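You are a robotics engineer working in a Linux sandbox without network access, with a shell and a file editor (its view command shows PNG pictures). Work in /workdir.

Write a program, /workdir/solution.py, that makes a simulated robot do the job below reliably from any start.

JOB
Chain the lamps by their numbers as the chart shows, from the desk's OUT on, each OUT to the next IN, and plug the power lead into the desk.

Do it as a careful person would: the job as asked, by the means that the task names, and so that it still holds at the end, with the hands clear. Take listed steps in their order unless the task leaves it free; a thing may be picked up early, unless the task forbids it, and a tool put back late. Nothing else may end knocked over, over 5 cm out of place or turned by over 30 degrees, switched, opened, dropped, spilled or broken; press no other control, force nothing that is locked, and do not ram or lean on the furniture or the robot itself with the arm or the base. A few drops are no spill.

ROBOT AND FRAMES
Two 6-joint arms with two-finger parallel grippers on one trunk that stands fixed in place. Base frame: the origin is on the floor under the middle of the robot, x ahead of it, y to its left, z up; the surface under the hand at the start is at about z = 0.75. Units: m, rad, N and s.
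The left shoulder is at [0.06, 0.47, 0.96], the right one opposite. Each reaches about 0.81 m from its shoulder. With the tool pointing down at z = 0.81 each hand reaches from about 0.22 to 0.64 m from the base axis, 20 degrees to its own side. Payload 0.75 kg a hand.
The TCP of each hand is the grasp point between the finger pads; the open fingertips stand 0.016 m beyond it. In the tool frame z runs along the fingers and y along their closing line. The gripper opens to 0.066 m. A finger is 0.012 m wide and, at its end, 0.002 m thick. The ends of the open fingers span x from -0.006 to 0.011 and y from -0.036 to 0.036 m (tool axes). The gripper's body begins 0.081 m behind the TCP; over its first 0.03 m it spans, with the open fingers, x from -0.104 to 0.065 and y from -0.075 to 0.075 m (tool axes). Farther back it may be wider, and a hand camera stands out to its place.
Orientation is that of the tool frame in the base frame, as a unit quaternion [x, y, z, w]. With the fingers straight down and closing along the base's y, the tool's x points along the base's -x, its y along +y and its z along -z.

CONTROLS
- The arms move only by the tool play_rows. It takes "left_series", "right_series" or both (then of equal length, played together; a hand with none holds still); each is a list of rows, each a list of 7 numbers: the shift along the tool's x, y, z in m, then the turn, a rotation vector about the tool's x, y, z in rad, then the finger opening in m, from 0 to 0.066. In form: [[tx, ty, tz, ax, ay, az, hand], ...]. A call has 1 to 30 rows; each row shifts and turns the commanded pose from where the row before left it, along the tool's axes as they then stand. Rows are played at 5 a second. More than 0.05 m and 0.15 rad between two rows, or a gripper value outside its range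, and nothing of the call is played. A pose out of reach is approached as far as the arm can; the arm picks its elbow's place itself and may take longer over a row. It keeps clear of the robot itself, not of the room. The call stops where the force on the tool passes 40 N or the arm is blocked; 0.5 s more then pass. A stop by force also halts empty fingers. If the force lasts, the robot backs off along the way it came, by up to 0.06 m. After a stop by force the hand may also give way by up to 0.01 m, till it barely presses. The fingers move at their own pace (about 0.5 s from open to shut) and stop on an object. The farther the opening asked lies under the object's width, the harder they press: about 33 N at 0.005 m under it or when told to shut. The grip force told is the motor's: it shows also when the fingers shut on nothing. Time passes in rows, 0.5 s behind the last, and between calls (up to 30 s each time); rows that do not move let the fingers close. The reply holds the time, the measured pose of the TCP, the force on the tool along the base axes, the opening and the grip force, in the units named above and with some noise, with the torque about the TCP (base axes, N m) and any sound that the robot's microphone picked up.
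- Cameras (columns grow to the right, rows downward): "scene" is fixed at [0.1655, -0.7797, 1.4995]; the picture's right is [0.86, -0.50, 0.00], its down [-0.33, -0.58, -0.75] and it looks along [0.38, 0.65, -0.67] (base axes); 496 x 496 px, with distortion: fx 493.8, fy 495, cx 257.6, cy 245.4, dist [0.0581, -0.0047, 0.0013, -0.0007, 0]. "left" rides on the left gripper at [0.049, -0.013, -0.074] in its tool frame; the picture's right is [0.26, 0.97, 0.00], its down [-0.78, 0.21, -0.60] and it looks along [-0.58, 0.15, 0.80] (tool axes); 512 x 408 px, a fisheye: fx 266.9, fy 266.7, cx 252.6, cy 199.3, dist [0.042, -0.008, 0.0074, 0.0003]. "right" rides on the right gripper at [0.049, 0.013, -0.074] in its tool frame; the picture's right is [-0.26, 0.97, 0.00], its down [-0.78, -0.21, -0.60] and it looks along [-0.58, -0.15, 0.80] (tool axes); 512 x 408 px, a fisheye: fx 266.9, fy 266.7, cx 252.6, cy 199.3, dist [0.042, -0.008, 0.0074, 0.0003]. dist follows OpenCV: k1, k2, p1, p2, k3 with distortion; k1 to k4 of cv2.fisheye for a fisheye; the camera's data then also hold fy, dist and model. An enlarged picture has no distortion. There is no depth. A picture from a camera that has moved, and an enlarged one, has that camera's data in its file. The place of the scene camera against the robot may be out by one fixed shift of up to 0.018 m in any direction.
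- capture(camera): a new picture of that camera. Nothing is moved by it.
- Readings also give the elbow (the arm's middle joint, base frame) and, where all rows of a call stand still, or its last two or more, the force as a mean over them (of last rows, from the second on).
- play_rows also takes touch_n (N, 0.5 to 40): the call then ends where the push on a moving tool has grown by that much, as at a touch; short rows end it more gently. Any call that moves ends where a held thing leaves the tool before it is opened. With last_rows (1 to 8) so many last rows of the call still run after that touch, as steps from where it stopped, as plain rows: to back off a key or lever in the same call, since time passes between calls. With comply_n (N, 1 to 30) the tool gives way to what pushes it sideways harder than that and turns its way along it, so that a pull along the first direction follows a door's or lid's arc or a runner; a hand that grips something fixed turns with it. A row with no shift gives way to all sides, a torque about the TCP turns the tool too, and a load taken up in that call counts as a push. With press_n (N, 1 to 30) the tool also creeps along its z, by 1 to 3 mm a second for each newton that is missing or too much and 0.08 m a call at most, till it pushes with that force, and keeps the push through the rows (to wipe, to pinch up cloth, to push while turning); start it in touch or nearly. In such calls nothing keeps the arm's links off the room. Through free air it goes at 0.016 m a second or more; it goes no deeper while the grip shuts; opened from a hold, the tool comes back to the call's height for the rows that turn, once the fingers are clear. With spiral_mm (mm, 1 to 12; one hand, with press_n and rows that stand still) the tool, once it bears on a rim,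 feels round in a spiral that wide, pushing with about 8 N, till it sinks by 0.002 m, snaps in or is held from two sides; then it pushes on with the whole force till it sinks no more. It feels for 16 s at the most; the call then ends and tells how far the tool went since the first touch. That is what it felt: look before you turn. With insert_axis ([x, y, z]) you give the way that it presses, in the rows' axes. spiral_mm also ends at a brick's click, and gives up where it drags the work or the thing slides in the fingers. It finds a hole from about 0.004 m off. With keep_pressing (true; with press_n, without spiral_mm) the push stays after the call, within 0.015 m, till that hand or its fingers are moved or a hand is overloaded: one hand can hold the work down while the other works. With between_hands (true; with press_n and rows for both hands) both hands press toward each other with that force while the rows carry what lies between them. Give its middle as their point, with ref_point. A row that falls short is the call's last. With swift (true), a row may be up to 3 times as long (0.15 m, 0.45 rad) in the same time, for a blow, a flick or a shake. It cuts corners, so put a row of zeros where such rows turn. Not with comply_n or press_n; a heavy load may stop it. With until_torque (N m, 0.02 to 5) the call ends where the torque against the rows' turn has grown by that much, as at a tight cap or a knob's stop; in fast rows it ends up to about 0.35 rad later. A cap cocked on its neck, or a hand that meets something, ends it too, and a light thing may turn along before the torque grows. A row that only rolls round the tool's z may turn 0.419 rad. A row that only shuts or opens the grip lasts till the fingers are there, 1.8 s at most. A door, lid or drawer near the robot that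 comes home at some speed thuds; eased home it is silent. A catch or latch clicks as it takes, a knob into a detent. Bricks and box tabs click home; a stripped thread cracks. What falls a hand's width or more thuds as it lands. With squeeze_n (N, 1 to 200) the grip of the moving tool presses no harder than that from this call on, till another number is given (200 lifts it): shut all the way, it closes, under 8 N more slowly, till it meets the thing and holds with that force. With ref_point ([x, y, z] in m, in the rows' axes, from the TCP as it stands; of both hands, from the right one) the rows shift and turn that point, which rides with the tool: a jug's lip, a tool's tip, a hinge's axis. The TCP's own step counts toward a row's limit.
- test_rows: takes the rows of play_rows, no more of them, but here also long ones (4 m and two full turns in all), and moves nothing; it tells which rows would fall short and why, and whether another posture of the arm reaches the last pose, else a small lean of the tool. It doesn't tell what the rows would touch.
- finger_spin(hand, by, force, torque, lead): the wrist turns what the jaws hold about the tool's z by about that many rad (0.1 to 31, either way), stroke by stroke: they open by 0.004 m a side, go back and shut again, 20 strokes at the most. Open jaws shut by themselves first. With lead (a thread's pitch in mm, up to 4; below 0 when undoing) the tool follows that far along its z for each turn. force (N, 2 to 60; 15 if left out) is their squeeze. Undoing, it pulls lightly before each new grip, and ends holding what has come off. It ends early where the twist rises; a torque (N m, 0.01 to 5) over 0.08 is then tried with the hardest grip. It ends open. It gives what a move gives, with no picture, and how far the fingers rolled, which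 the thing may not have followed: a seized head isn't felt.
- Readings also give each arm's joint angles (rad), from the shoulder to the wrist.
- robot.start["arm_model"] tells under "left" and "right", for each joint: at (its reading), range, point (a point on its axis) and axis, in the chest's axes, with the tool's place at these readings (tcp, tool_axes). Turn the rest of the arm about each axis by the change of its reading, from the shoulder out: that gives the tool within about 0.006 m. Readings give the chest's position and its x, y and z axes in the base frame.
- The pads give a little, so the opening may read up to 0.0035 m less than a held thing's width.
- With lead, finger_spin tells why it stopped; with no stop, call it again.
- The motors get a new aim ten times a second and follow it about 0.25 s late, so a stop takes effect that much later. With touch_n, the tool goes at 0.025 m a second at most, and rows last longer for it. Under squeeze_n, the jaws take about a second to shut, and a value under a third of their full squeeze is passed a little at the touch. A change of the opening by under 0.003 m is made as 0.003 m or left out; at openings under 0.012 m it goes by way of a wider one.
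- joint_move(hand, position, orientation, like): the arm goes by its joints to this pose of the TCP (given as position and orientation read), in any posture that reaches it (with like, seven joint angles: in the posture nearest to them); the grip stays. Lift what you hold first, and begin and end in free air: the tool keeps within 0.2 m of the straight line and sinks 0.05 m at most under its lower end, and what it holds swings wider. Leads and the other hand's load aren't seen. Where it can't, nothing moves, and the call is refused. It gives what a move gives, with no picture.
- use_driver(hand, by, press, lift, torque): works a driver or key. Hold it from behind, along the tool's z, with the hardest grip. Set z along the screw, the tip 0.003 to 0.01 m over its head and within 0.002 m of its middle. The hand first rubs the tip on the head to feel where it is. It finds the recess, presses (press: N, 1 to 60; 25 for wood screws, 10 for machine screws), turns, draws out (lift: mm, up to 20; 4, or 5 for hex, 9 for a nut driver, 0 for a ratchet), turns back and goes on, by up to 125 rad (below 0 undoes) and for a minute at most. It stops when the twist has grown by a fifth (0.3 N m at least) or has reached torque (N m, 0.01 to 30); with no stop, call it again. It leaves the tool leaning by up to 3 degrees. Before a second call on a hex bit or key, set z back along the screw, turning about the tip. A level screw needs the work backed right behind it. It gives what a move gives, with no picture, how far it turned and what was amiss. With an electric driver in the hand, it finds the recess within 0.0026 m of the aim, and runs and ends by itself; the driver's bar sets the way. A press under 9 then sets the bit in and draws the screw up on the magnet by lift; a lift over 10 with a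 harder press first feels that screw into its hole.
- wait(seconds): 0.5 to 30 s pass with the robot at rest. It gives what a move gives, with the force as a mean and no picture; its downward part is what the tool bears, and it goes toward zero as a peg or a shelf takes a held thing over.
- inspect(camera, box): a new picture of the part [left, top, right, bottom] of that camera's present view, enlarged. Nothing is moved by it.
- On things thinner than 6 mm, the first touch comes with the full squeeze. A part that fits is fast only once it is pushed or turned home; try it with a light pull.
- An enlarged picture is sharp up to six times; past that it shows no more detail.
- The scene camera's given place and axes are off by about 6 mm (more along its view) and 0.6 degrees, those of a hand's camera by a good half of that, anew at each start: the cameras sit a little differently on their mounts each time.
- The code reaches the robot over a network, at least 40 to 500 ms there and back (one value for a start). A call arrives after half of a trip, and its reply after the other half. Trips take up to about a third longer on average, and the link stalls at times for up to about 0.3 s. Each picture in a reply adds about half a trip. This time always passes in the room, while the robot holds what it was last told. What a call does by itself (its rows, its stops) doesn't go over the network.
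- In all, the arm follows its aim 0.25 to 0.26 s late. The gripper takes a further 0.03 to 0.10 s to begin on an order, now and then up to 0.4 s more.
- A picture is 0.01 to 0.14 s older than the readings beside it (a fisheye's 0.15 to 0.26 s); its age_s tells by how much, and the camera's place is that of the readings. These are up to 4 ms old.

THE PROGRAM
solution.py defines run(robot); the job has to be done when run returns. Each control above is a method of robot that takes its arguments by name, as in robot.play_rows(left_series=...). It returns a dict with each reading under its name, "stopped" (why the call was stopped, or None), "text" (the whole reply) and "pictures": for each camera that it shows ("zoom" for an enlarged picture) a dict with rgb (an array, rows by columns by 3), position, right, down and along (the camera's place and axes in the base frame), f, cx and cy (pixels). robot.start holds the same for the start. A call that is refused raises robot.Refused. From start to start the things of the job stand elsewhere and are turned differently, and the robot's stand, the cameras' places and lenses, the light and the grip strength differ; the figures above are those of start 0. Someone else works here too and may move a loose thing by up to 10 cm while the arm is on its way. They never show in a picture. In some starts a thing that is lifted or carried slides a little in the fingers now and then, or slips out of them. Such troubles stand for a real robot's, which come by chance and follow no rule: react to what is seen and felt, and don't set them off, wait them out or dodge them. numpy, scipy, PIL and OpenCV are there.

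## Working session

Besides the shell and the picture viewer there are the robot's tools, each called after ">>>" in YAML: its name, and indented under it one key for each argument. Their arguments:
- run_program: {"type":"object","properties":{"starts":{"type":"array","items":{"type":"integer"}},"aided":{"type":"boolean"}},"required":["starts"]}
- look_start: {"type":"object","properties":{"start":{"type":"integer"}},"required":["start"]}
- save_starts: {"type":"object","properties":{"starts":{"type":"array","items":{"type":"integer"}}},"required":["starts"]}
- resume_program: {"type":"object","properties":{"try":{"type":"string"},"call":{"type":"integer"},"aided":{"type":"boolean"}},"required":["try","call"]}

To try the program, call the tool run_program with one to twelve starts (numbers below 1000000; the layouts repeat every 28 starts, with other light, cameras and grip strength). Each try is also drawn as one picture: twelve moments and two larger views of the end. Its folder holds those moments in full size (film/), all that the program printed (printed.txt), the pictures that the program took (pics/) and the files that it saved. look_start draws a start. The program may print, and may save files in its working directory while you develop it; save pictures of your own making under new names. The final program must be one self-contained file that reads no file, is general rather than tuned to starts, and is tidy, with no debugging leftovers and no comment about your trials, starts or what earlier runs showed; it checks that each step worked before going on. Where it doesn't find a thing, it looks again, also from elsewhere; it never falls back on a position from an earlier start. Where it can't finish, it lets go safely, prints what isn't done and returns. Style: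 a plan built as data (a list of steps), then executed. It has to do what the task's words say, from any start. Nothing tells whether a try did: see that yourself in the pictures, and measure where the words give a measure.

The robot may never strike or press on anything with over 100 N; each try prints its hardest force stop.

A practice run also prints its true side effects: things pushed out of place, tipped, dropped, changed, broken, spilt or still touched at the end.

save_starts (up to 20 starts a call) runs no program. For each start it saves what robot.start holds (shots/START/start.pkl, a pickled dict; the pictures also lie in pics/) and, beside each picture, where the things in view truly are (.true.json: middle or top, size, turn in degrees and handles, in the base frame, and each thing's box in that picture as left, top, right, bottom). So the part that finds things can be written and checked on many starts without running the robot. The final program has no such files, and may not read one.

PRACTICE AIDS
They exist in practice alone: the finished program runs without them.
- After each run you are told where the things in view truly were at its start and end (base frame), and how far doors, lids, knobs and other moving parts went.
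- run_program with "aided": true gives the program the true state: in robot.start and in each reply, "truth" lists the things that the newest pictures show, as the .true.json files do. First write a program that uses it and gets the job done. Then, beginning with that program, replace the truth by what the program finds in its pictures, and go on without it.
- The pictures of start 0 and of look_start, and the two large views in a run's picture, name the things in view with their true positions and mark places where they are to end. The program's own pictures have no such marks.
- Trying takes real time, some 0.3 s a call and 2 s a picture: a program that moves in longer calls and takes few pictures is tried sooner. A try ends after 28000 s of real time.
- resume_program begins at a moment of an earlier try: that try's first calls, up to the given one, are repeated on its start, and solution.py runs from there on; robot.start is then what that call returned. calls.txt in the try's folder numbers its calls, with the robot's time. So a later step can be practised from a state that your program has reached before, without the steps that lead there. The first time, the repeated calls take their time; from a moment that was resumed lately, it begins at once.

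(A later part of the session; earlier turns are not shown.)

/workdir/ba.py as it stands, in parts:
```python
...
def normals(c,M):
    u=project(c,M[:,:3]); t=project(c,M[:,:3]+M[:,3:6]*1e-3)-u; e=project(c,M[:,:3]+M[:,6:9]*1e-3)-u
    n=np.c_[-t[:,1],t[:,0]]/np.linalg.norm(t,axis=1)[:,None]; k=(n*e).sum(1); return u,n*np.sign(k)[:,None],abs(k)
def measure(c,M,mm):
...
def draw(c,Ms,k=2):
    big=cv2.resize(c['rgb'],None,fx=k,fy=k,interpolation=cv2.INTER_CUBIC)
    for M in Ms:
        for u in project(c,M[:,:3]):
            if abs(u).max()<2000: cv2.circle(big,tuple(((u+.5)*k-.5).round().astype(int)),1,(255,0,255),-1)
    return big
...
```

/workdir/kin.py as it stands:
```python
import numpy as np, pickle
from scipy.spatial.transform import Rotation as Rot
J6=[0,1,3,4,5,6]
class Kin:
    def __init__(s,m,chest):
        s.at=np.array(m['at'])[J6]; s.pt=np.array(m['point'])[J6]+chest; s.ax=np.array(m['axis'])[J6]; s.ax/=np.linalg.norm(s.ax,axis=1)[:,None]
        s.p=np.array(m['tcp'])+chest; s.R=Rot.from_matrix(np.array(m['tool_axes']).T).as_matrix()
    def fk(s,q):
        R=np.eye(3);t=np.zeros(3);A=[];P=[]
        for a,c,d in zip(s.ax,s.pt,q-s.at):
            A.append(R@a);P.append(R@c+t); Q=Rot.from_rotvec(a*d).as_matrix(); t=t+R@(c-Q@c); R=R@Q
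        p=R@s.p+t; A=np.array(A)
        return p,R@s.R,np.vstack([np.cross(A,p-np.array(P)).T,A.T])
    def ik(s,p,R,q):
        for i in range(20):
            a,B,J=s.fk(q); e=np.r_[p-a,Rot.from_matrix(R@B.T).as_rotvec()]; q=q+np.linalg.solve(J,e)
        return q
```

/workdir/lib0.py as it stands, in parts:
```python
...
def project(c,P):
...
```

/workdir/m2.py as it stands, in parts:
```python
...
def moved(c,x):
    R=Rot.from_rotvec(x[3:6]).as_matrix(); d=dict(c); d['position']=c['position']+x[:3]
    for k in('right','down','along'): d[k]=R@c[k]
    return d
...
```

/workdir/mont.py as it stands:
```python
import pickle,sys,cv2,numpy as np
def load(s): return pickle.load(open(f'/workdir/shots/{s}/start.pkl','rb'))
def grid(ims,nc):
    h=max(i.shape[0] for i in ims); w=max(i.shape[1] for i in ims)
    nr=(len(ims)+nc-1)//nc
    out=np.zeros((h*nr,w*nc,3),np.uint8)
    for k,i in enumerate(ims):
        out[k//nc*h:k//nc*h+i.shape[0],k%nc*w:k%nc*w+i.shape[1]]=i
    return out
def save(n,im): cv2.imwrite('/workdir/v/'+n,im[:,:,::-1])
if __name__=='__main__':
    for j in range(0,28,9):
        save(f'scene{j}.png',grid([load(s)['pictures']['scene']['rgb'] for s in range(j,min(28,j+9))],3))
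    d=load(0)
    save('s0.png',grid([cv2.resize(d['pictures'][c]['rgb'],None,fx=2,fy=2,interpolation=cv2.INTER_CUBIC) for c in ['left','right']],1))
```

View /workdir/v/a.png

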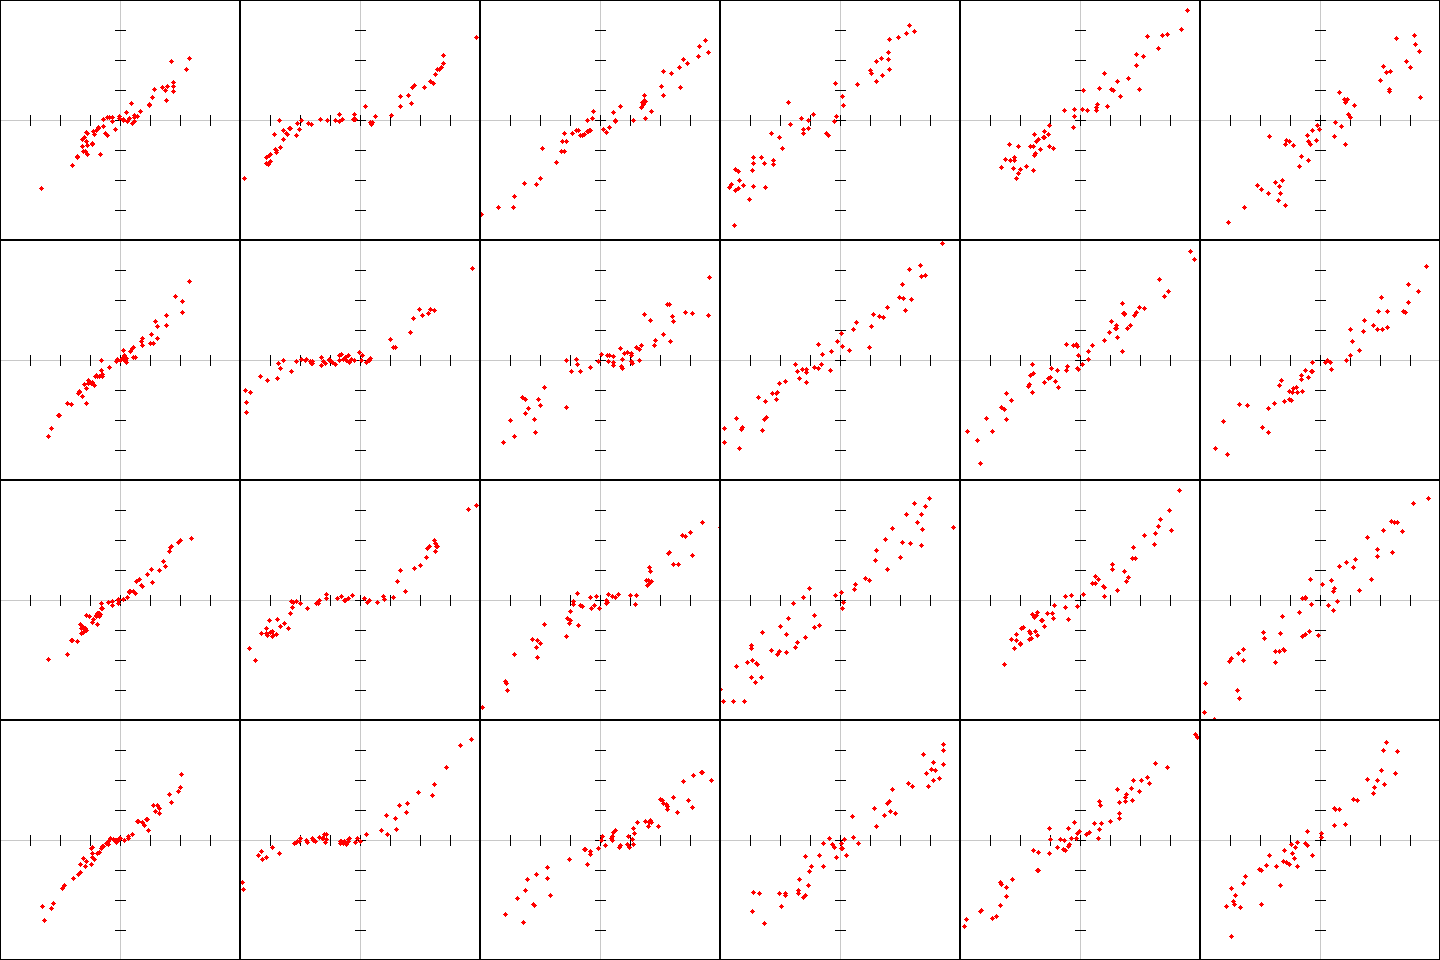

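```bash
cd /workdir; cat > k3.py <<'E'
import pickle,numpy as np,glob
from scipy.optimize import least_squares
np.set_printoptions(suppress=True,linewidth=200)
for f in sorted(glob.glob('runs/*/D.pkl')):
  D=pickle.load(open(f,'rb'))
  for h in('right','left'):
    qc=np.array([d[1] for d in D if d[0]==h])*1e3; qm=np.array([d[2] for d in D if d[0]==h])*1e3; qr=np.array([d[3] for d in D if d[0]==h])*1e3
    print(f,h,'ik-raw',(qm-qr).mean(0).round(1),(qm-qr).std(0).round(1))
    qr=qr+(qm-qr).mean(0); o=[]
    for j in range(6):
        a=qc[1:,j]-qr[:-1,j]; b=np.diff(qr[:,j])
        m=lambda x:a-np.clip(a,x[0],x[1])
        s=least_squares(lambda x:m(x)-b,[-8.1,8.1]); o.append('%5.1f %5.1f (%.1f, ac %.1f)'%(*s.x,s.fun.std(),np.corrcoef(s.fun[1:],s.fun[:-1])[0,1]))
    print('  ',' | '.join(o))
print(np.c_[qc-qc[0],qr-qc[0]][:30][:,[0,6,1,7,2,8,3,9,4,10,5,11]].round(0))
E
python3 k3.py
```

```text
runs/008_start0/D.pkl right ik-raw [ 0.3  0.1 -0.1 -0.3 -0.   0.4] [0.8 0.8 1.1 2.2 1.5 2.6]
    -2.9   4.2 (2.5, ac 0.4) | -19.2   9.2 (2.3, ac 0.4) |  -3.6  10.6 (2.8, ac 0.2) | -11.9  -4.9 (3.9, ac 0.2) |  -6.7   0.4 (3.6, ac 0.4) |   3.7   8.1 (5.8, ac 0.1)
runs/008_start0/D.pkl left ik-raw [-0.1 -0.3  0.3  0.2 -0.2 -0.3] [0.7 0.7 1.1 1.5 1.2 1.7]
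    -2.0   2.0 (1.8, ac 0.5) | -24.9   6.3 (1.7, ac 0.1) |  -6.5  10.3 (3.9, ac 0.3) |  -9.4  -1.8 (3.4, ac -0.0) |  -8.0   2.5 (3.5, ac 0.3) |  -0.9   6.0 (4.1, ac 0.1)
runs/008_start1/D.pkl right ik-raw [-0.  -0.   0.2 -0.1 -0.   0. ] [0.8 0.7 0.9 1.8 1.4 2.2]
    -2.7   1.7 (1.6, ac 0.0) | -19.0   7.3 (2.0, ac 0.4) |  -5.0   9.8 (3.1, ac 0.3) |  -5.6   0.1 (4.9, ac 0.0) |  -5.9   2.5 (3.3, ac 0.0) |  -2.8   1.8 (5.7, ac 0.1)
runs/008_start1/D.pkl left ik-raw [ 0.1  0.   0.2 -0.4 -0.2  0.5] [0.7 0.9 1.1 1.2 1.3 1.5]
    -3.1   1.8 (1.6, ac 0.0) | -25.3   4.6 (1.9, ac 0.2) |  -3.8  11.5 (3.5, ac 0.1) |  -0.2   6.6 (3.8, ac 0.1) |  -7.6   1.1 (3.2, ac -0.4) |  -6.1  -1.5 (4.0, ac 0.2)
[[  0.   3.   0.  23.   0.  -4.   0.  -3.   0.   1.   0.   3.]
 [  3.   3. -15.   6.  15.   8.  25.  18.  -3.  -1.  22.  26.]
 [ 15.  14.   3.   6.  21.  15.  50.  37.  -5.  -2.  -5.   5.]
 [ 29.  28.  -5.   6.  45.  36.  51.  44.  -9.  -2. -15.  -7.]
 [ 40.  40.   2.   6.  37.  36.  42.  39. -29. -16. -26. -16.]
 [ 35.  38.  22.  15.  20.  27.  23.  20. -25. -22. -46. -35.]
 [ 31.  34.   3.  16. -20. -17.  22.  13. -10. -13. -66. -56.]
 [ 28.  31. -14.  13. -33. -29.  16.  13.  -7.  -9. -70. -66.]
 [ 26.  29.   2.  13. -33. -32.  -1.  -3. -11.  -8. -47. -46.]
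 [  4.   1.  32.  29. -53. -53. -52. -46. -11.  -8.  -7. -12.]
 [ -4.  -0.  37.  37. -49. -57. -33. -36.  -1.   6.  -1.  -5.]
 [-14. -11.  52.  48. -44. -55. -32. -36.  12.  10.  11.  16.]
 [-30. -27.  86.  83. -21. -34.  -1.  -5.  33.  33.  64.  66.]
 [-36. -30.  69.  83. -17. -27. -16. -22.  45.  43.  87.  96.]
 [-43. -37.  65.  83. -10. -22. -24. -26.  64.  62.  68.  82.]
 [-57. -55.  64.  83.   4.  -8. -24. -27.  83.  80.  32.  42.]
 [-54. -55.  78.  83.  15.   6. -38. -36.  96.  92.  31.  36.]
 [-55. -55.  76.  83.  32.  15. -48. -43. 108. 108.  16.  14.]
 [-67. -65.  49.  74.  17.  15. -45. -43.  69.  78. -15. -16.]
 [-65. -65.  33.  56.   3.   6. -17. -24.  82.  80. -22. -18.]
 [-57. -58.  26.  51. -15. -17.   8.   2.  99. 101. -25. -21.]
 [-41. -46.  12.  35. -37. -36.   6.  11. 121. 118. -77. -82.]
 [-47. -46.   3.  32. -25. -39. -19. -13. 115. 122. -85. -84.]
 [-46. -46. -15.   9. -28. -38. -16. -15.  96. 101. -65. -68.]
 [-43. -44. -11.   9.  -7. -24.  18.   4.  75.  87. -28. -23.]
 [-34. -32.  -2.   8.  -6. -17.  23.  15.  74.  76. -18. -12.]
 [-27. -27.   8.   9.  -2. -15.  48.  41.  82.  83.   7.   9.]
 [ -6.  -6.  22.  20. -39. -41. 104.  97.  50.  59. -16. -12.]
 [  4.   1.  32.  29. -24. -36. 112. 109.  46.  50.   9.   7.]
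 [  8.   8.  16.  29. -15. -29. 140. 132.  40.  48.  32.  36.]]
```

```bash
cd /workdir; cat > k4.py <<'E'
import pickle,numpy as np,glob
from kin import *
from scipy.optimize import least_squares
np.set_printoptions(suppress=True,linewidth=200)
for s,f in enumerate(sorted(glob.glob('runs/*/D.pkl'))):
  D=pickle.load(open(f,'rb')); st=pickle.load(open(f'shots/{s}/start.pkl','rb'))
  for h in('right','left'):
    K=Kin(st['arm_model'][h],np.array([0,0,.96]))
    qc=np.array([d[1] for d in D if d[0]==h]); qm=np.array([d[2] for d in D if d[0]==h])
    J=np.array([K.fk(q)[2] for q in qm[1:]]); a=(qc[1:]-qm[:-1])*1e3; b=np.diff(qm,axis=0)*1e3
    def r(x,w=.1):
        pred=(a-x[:6])-x[6:12]*np.tanh((a-x[:6])/x[6:12]) if soft else a-np.clip(a,x[:6]-abs(x[6:12]),x[:6]+abs(x[6:12]))
        return np.einsum('nij,nj->ni',J,pred-b)*[1,1,1,w,w,w]
    for soft in(0,1):
        o=least_squares(lambda x:r(x).ravel(),np.r_[0,-7,3,0,0,0,3,14,7,3,3,3.],bounds=(np.r_[[-30]*6,[.1]*6],40))
        print(h,soft,o.x.round(1),r(o.x,.0573).std(0).round(2))
E
python3 k4.py
```

```text
right 0 [ 0.2 -5.7  4.6 -8.4 -4.7  5.3  3.3 13.8  7.   2.   2.   1.2] [0.84 0.91 0.95 0.18 0.13 0.16]
right 1 [  0.8  -5.9   4.7 -10.8  -4.4   8.1   3.4  15.    7.4   2.7   2.1   1.6] [0.81 0.9  0.97 0.19 0.13 0.16]
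left 0 [ 0.1 -9.7  3.4 -6.9 -3.9  3.8  1.8 15.5  8.1  4.8  2.9  2.7] [0.9  0.94 1.21 0.17 0.19 0.16]
left 1 [ -0.1 -10.2   3.8  -6.4  -4.1   3.5   1.7  16.9   9.1   5.    3.2   2.8] [0.88 0.96 1.14 0.16 0.19 0.16]
right 0 [-0.7 -5.8  2.3 -1.7 -1.5 -1.3  2.3 13.2  7.2  2.5  4.1  1.9] [0.59 0.64 0.87 0.14 0.15 0.15]
right 1 [-0.4 -5.8  2.3 -2.9 -1.5 -0.   2.3 14.1  7.4  2.5  4.   2.1] [0.56 0.66 0.95 0.14 0.15 0.15]
left 0 [ -0.1 -11.2   5.1   2.   -3.   -2.5   2.7  14.9   7.2   2.9   4.1   2.2] [0.7  0.78 0.86 0.17 0.15 0.14]
left 1 [ -0.2 -10.7   4.3   2.6  -2.5  -3.1   2.7  16.    7.9   3.1   4.5   2.1] [0.68 0.77 0.93 0.16 0.17 0.14]
```

```bash
cd /workdir; cat > k5.py <<'E'
from kin import *
from scipy.optimize import least_squares
np.set_printoptions(suppress=True,linewidth=200)
st=pickle.load(open('shots/0/start.pkl','rb'))
K={h:Kin(st['arm_model'][h],np.array([0,0,.96])) for h in('left','right')}
L=pickle.load(open('runs/006_start0/log.pkl','rb'))
dd,la,pl,cx=pickle.load(open('ba_out.pkl','rb'))
L4=pickle.load(open('runs/004_start0/log.pkl','rb')); P=[list(r['pictures'].values())[0] for r in L4]
V=[(L[2*i]['cam'],L[2*i]['pic'],cx[i]) for i in range(15) if i!=8]+[('right',P[0],cx[15]),('right',P[3],cx[16])]
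for h in('right','left'):
    sg=1 if h=='right' else -1
    Rc=np.array([[-.26*sg,.97,0],[-.78,-.21*sg,-.6],[-.58,-.15*sg,.8]]).T; Rc=Rot.from_matrix(Rc).as_matrix(); pc=np.array([.0486,.0132*sg,-.0738])
    O=[]
    for hh,c,x in V:
        if hh!=h: continue
        R=np.c_[c['right'],c['down'],c['along']]@Rc.T; R=Rot.from_matrix(R).as_matrix(); p=c['position']-R@pc
        q=K[h].ik(p,R,K[h].at+0) if 0 else None
        q=np.array([.5,.3,1,0,1,.5])
        for t in np.linspace(0,1,10):
            q=K[h].ik(K[h].p*(1-t)+p*t,Rot.from_rotvec(Rot.from_matrix(R@K[h].R.T).as_rotvec()*t).as_matrix()@K[h].R,K[h].at if t==0 else q)
        J=K[h].fk(q)[2]; w=x[3:]; dp=x[:3]+np.cross(w,p-c['position'])
        O.append((J,R,np.r_[dp,w],q))
    def res(x,show=0):
        o=np.array([J@x[:6]+np.r_[R@x[6:9]+x[12:15],R@x[9:12]]-y for J,R,y,q in O])*[1e3,1e3,1e3,573,573,573]
        return o if show else np.r_[o.ravel(),x/([.05]*6+[.003]*3+[.006]*3+[.002]*3)*.5]
    s=least_squares(res,np.zeros(15)); print(h,np.degrees(s.x[:6]).round(2),(s.x[6:9]*1e3).round(1),np.degrees(s.x[9:12]).round(2),(s.x[12:]*1e3).round(1))
    print(np.c_[res(s.x,1)/[1,1,1,10,10,10],[np.degrees(np.linalg.solve(J,y)) for J,R,y,q in O],[o[3] for o in O]].round(1))
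E
python3 k5.py
```

```text
right [ 1.25  0.33 -0.08 -2.9   1.71 -2.18] [ 2.8  1.7 -5.9] [ 0.14  0.05 -0.03] [6.4 0.8 1.9]
[[ 0.7  0.3  0.5  0.   0.  -0.   1.8 -0.2 -0.6 -2.7  3.  -2.1  0.2 -0.1  2.3 -0.4  0.3  0.6]
 [-0.5  0.5  0.1  0.  -0.   0.1  1.5  0.1 -1.  -1.4  2.9 -3.7  0.6  0.1  2.1 -0.8  0.5  1.3]
 [ 0.   0.4  0.2 -0.   0.1 -0.1  1.4  0.2 -1.  -2.3  2.6 -3.   0.9  0.4  1.7 -0.7  0.8  1.3]
 [ 0.4  0.5  0.1 -0.  -0.  -0.2  1.3  0.5 -1.4 -2.5  2.8 -3.1  1.1  0.8  1.1 -0.6  1.1  1.3]
 [-0.1  0.3 -0.2 -0.1 -0.1 -0.2  1.3  0.2 -1.1 -2.   2.6 -3.4  0.9  0.8  1.3 -0.7  0.8  1.4]
 [-0.6  0.4  0.3  0.   0.1  0.   1.4  0.1 -0.9 -1.4  2.7 -3.8  0.7  0.5  1.9 -0.9  0.5  1.5]
 [-0.6  0.5  0.1  0.1 -0.   0.1  1.6 -0.2 -0.8  1.4  2.7 -6.4  0.5  0.3  2.2 -1.2  0.3  1.5]
 [ 0.7  0.2 -0.2 -0.1 -0.  -0.   1.5  0.3 -1.3 -2.6  3.1 -2.4  0.6  0.3  1.7 -0.3  0.9  0.7]
 [-0.  -2.3 -0.2  0.3  0.1  0.2  1.5  1.1 -2.9 -3.2  4.1 -1.7  0.8  0.4  1.5  0.   1.2  0.8]
 [-0.4 -1.  -0.6 -0.1  0.   0.   1.2  0.2 -1.9 -2.9  3.7 -2.2  0.8  0.5  1.7  0.   0.9  0.8]]
left [-0.3  -0.17 -0.2  -1.66  2.31  2.25] [-1.1 -3.   2.5] [-0.29  0.86 -0.03] [ 0.2 -1.4 -1.9]
[[-0.8 -0.2  0.1 -0.1  0.1  0.1 -0.4  1.2 -2.  -0.3  3.   0.9  0.9  0.3  1.8 -0.7  0.7  1.3]
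 [ 0.1 -0.1 -0.9  0.   0.  -0.  -0.5  1.4 -2.8 -0.4  3.6  1.   1.   0.7  1.2 -0.6  1.   1.3]
 [ 0.7  0.3 -0.3  0.1  0.   0.1 -0.3  1.2 -2.5 -0.   3.4  0.7  0.9  0.7  1.3 -0.7  0.8  1.4]
 [-0.   0.1  0.6  0.1  0.   0.1 -0.3  1.1 -1.9  0.7  2.8 -0.   0.7  0.5  1.9 -0.9  0.5  1.5]
 [ 0.5  0.5  0.3 -0.3 -0.1 -0.3  0.1  1.1 -2.1  2.1  3.5 -1.   0.6  0.4  2.  -1.   0.4  1.6]
 [-0.4 -0.6  0.3  0.1 -0.  -0.  -0.3  1.4 -2.2 -0.9  3.5  1.8  0.7  0.5  1.4 -0.3  1.   0.9]]
```

```bash
cd /workdir; cat > f1.py <<'E'
from mont import *
from lib0 import project
from scipy.spatial.transform import Rotation as Rot
np.set_printoptions(suppress=True,linewidth=200)
ims=[]
for s in range(6):
    d=load(s)
    for h in('left','right'):
        c=d['pictures'][h]; m=d['arm_model'][h]; R=np.array(m['tool_axes']).T; p=np.array(m['tcp'])+[0,0,.96]
        if s<2: print(((c['position']-p)@R*1e3).round(2),(R.T@np.c_[c['right'],c['down'],c['along']]).round(4).tolist(),d[h+'_finger_gap'])
        big=cv2.resize((255*(c['rgb']/255.)**.6).astype(np.uint8),None,fx=4,fy=4,interpolation=cv2.INTER_CUBIC)
        for sy in(1,-1):
            for P in [(.006,.033,.016),(-.006,.033,.016),(.006,.033,0),(-.006,.033,0)]:
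                u=project(c,p+R@(np.array(P)*[1,sy,1]))[0]; cv2.circle(big,tuple(((u+.5)*4).astype(int)),2,(255,0,255),-1)
        if s<3:
          for sy in(-1,1):
            u=(project(c,p+R@np.array([0,.035*sy,.008]))[0]*4).astype(int); ims.append(big[u[1]-150:u[1]+150,u[0]-170:u[0]+170])
save('a.png',grid(ims,4))
E
python3 f1.py
```

```text
[ 48.53 -12.7  -74.23] [[0.2573, -0.7757, -0.5763], [0.9662, 0.2064, 0.1538], [-0.0004, -0.5965, 0.8026]] 0.066
[ 48.62  13.31 -73.66] [[-0.2544, -0.7762, -0.5769], [0.967, -0.2044, -0.1514], [-0.0003, -0.5964, 0.8027]] 0.066
[ 48.66 -12.95 -74.2 ] [[0.2556, -0.7759, -0.5768], [0.9667, 0.2053, 0.1522], [0.0002, -0.5966, 0.8027]] 0.066
[ 48.19  12.77 -73.99] [[-0.2562, -0.7757, -0.5767], [0.9665, -0.2053, -0.1531], [0.0004, -0.5967, 0.8025]] 0.066
```

View /workdir/v/a.png

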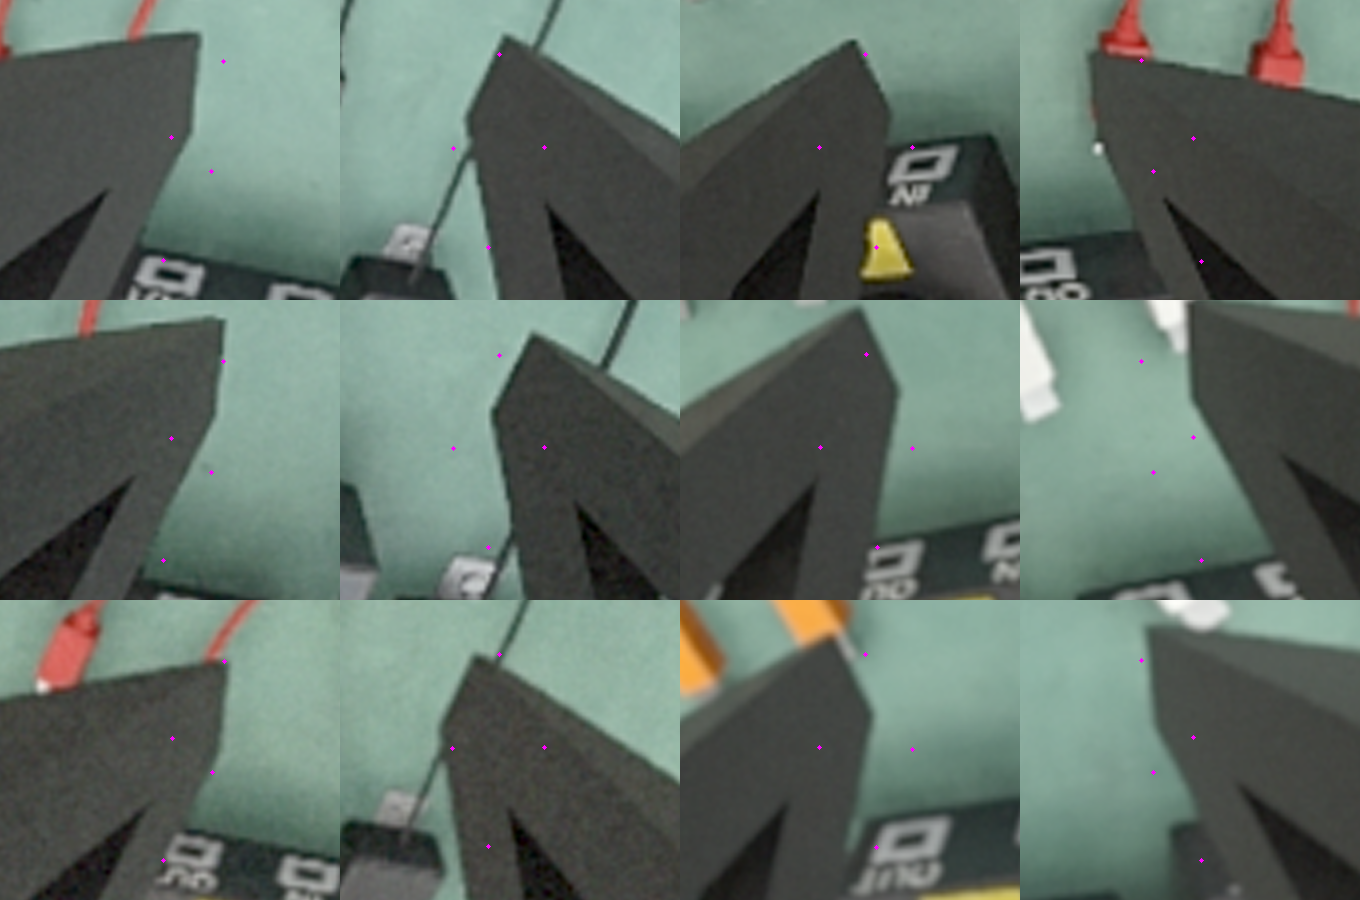

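```bash
cd /workdir; cat > f2.py <<'E'
from ba import *
np.set_printoptions(suppress=True,linewidth=200)
def fmodel(x):
    x0,x1,k0,k1,m,th=x; o=[]
    for s in(1,-1):
        S=np.array([1,s,1])
        a=np.array([x0,.033,.016]); b=np.array([x1,.033,.016])
        for t in np.linspace(.2,.8,6): o.append(np.r_[(a+(b-a)*t)*S,X,-Z,0])
        d=np.array([-k0,0,-1])
        for t in np.linspace(.002,.022,8): o.append(np.r_[(a+d*t)*S,d*S,np.array([0,1,0])*S,0])
        d=np.array([k1,m,-1])
        for t in np.linspace(.003,.022,8): o.append(np.r_[(b+Y*th+d*t)*S,d*S,-X,0])
    return np.array(o)
V=[]
for s in range(28):
    d=load(s)
    for h,sg in(('left',-1),('right',1)):
        c=dict(d['pictures'][h]); c['position']=np.array([.0485,.013*sg,-.074]); R=Rot.from_matrix(np.array([[-.256*sg,.9667,0],[-.7757,-.2053*sg,-.5966],[-.5767,-.1526*sg,.8026]]).T).as_matrix()
        c['right'],c['down'],c['along']=R.T; im=c['rgb'].astype(np.float32); c['F']=[np.minimum(im.max(2),110)*1.5]*2; V.append(c)
x=np.r_[-.002,.009,.1,.1,.35,.001]; cx=np.zeros((56,6))
def score(c,M):
    G=c['F'][0]; u,n,k=normals(c,M); f=lambda u:map_coordinates(G,[u[:,1],u[:,0]],order=1)
    return (f(u-n*2)-f(u+n*2)).sum()
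for it,mm in enumerate([1.5,1.5,1,1,.7,.7]):
    M=fmodel(x)
    if it<2:
      for v,c in enumerate(V):
        g=[np.r_[a,b,0,0,0,0]+np.r_[cx[v,2]*-.55,0,cx[v,2],0,0,0] for a in np.arange(-9,9.1,1)*1e-3 for b in np.arange(-8,8.1,1)*1e-3]
        cx[v]=g[int(np.argmax([score(moved(c,y),M) for y in g]))]
    obs=[measure(moved(c,cx[v]),M,mm) for v,c in enumerate(V)]
    def r1(x,y,v):
        u,n,ok=obs[v]; return np.r_[(((project(moved(V[v],y),fmodel(x)[:,:3])-u)*n).sum(1))*ok/.3,y/([.003]*3+[.005]*3)]
    for k in range(3):
        H=np.zeros((6+336,6+336)); g=np.zeros(342); R=[]
        for v in range(56):
            r=r1(x,cx[v],v); J=np.array([(r1(x+e[:6],cx[v]+e[6:],v)-r)/1e-6 for e in np.eye(12)*1e-6]).T; w=1/(1+(r/2/mm)**2); w[-6:]=1
            i=np.r_[0:6,6+6*v:12+6*v]; H[np.ix_(i,i)]+=J.T@(J*w[:,None]); g[i]+=J.T@(w*r); R.append(r[:-6][obs[v][2]])
        dx=-np.linalg.solve(H+np.eye(342)*1,g); x+=dx[:6]; cx+=dx[6:].reshape(56,6)
    print(x.round(4),np.median(abs(np.concatenate(R)))*.3,(cx.mean(0)*1e3).round(2),(cx.std(0)*1e3).round(2))
print((cx[:,:3]*1e3).round(1)[:8].tolist(),[len(r) for r in R])
save('a.png',grid([draw(moved(V[v],cx[v]),[fmodel(x)],3)[320:720,380:1160] for v in(0,1,4,7)],2))
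E
time python3 f2.py
```

```text
[-0.0014  0.0089  0.1676  0.2051  0.3932  0.    ] 0.21309380035405562 [ 0.   -0.07  0.98  1.22 -0.02 -2.61] [2.3  2.83 2.2  9.22 4.1  9.74]
[-0.0011  0.0093  0.1865  0.2295  0.3507 -0.0012] 0.15686010384201263 [ 0.    0.26  0.79  0.06 -0.06 -1.67] [2.04 2.45 2.28 9.79 3.56 8.1 ]
[-0.0011  0.0095  0.188   0.2252  0.3739 -0.002 ] 0.15282579965959686 [ 0.    0.3   0.8   0.34 -0.11 -1.6 ] [2.06 2.39 2.22 9.08 3.07 7.19]
[-0.0011  0.0093  0.1878  0.2412  0.3178 -0.0011] 0.14811241783353213 [ 0.    0.3   0.82  0.32 -0.1  -1.64] [2.04 2.39 2.2  8.92 3.17 7.46]
[-0.0011  0.0095  0.19    0.2255  0.3724 -0.0019] 0.1385681161659601 [ 0.    0.33  0.83  0.61 -0.07 -1.44] [2.1  2.38 2.21 7.91 2.65 7.3 ]
[-0.0011  0.0093  0.1904  0.2348  0.3396 -0.0013] 0.14119612053510114 [ 0.    0.33  0.86  0.52 -0.06 -1.54] [2.06 2.39 2.2  7.73 2.69 7.3 ]
[[-1.0, 2.3, 2.3], [2.3, 0.4, -0.2], [-2.0, 0.1, 2.7], [-3.7, -4.4, 4.0], [2.1, 4.2, 2.5], [-3.0, 0.2, 3.6], [0.2, 2.2, 1.4], [-0.9, 0.4, -1.8]] [40, 32, 39, 43, 36, 38, 43, 38, 39, 43, 41, 21, 35, 41, 40, 44, 41, 32, 40, 33, 42, 41, 38, 34, 43, 41, 44, 28, 30, 35, 31, 19, 38, 31, 39, 44, 40, 30, 43, 42, 44, 39, 41, 22, 43, 41, 42, 38, 30, 42, 39, 35, 42, 28, 42, 36]
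real	0m10.406s
user	0m10.381s
sys	0m0.204s
```

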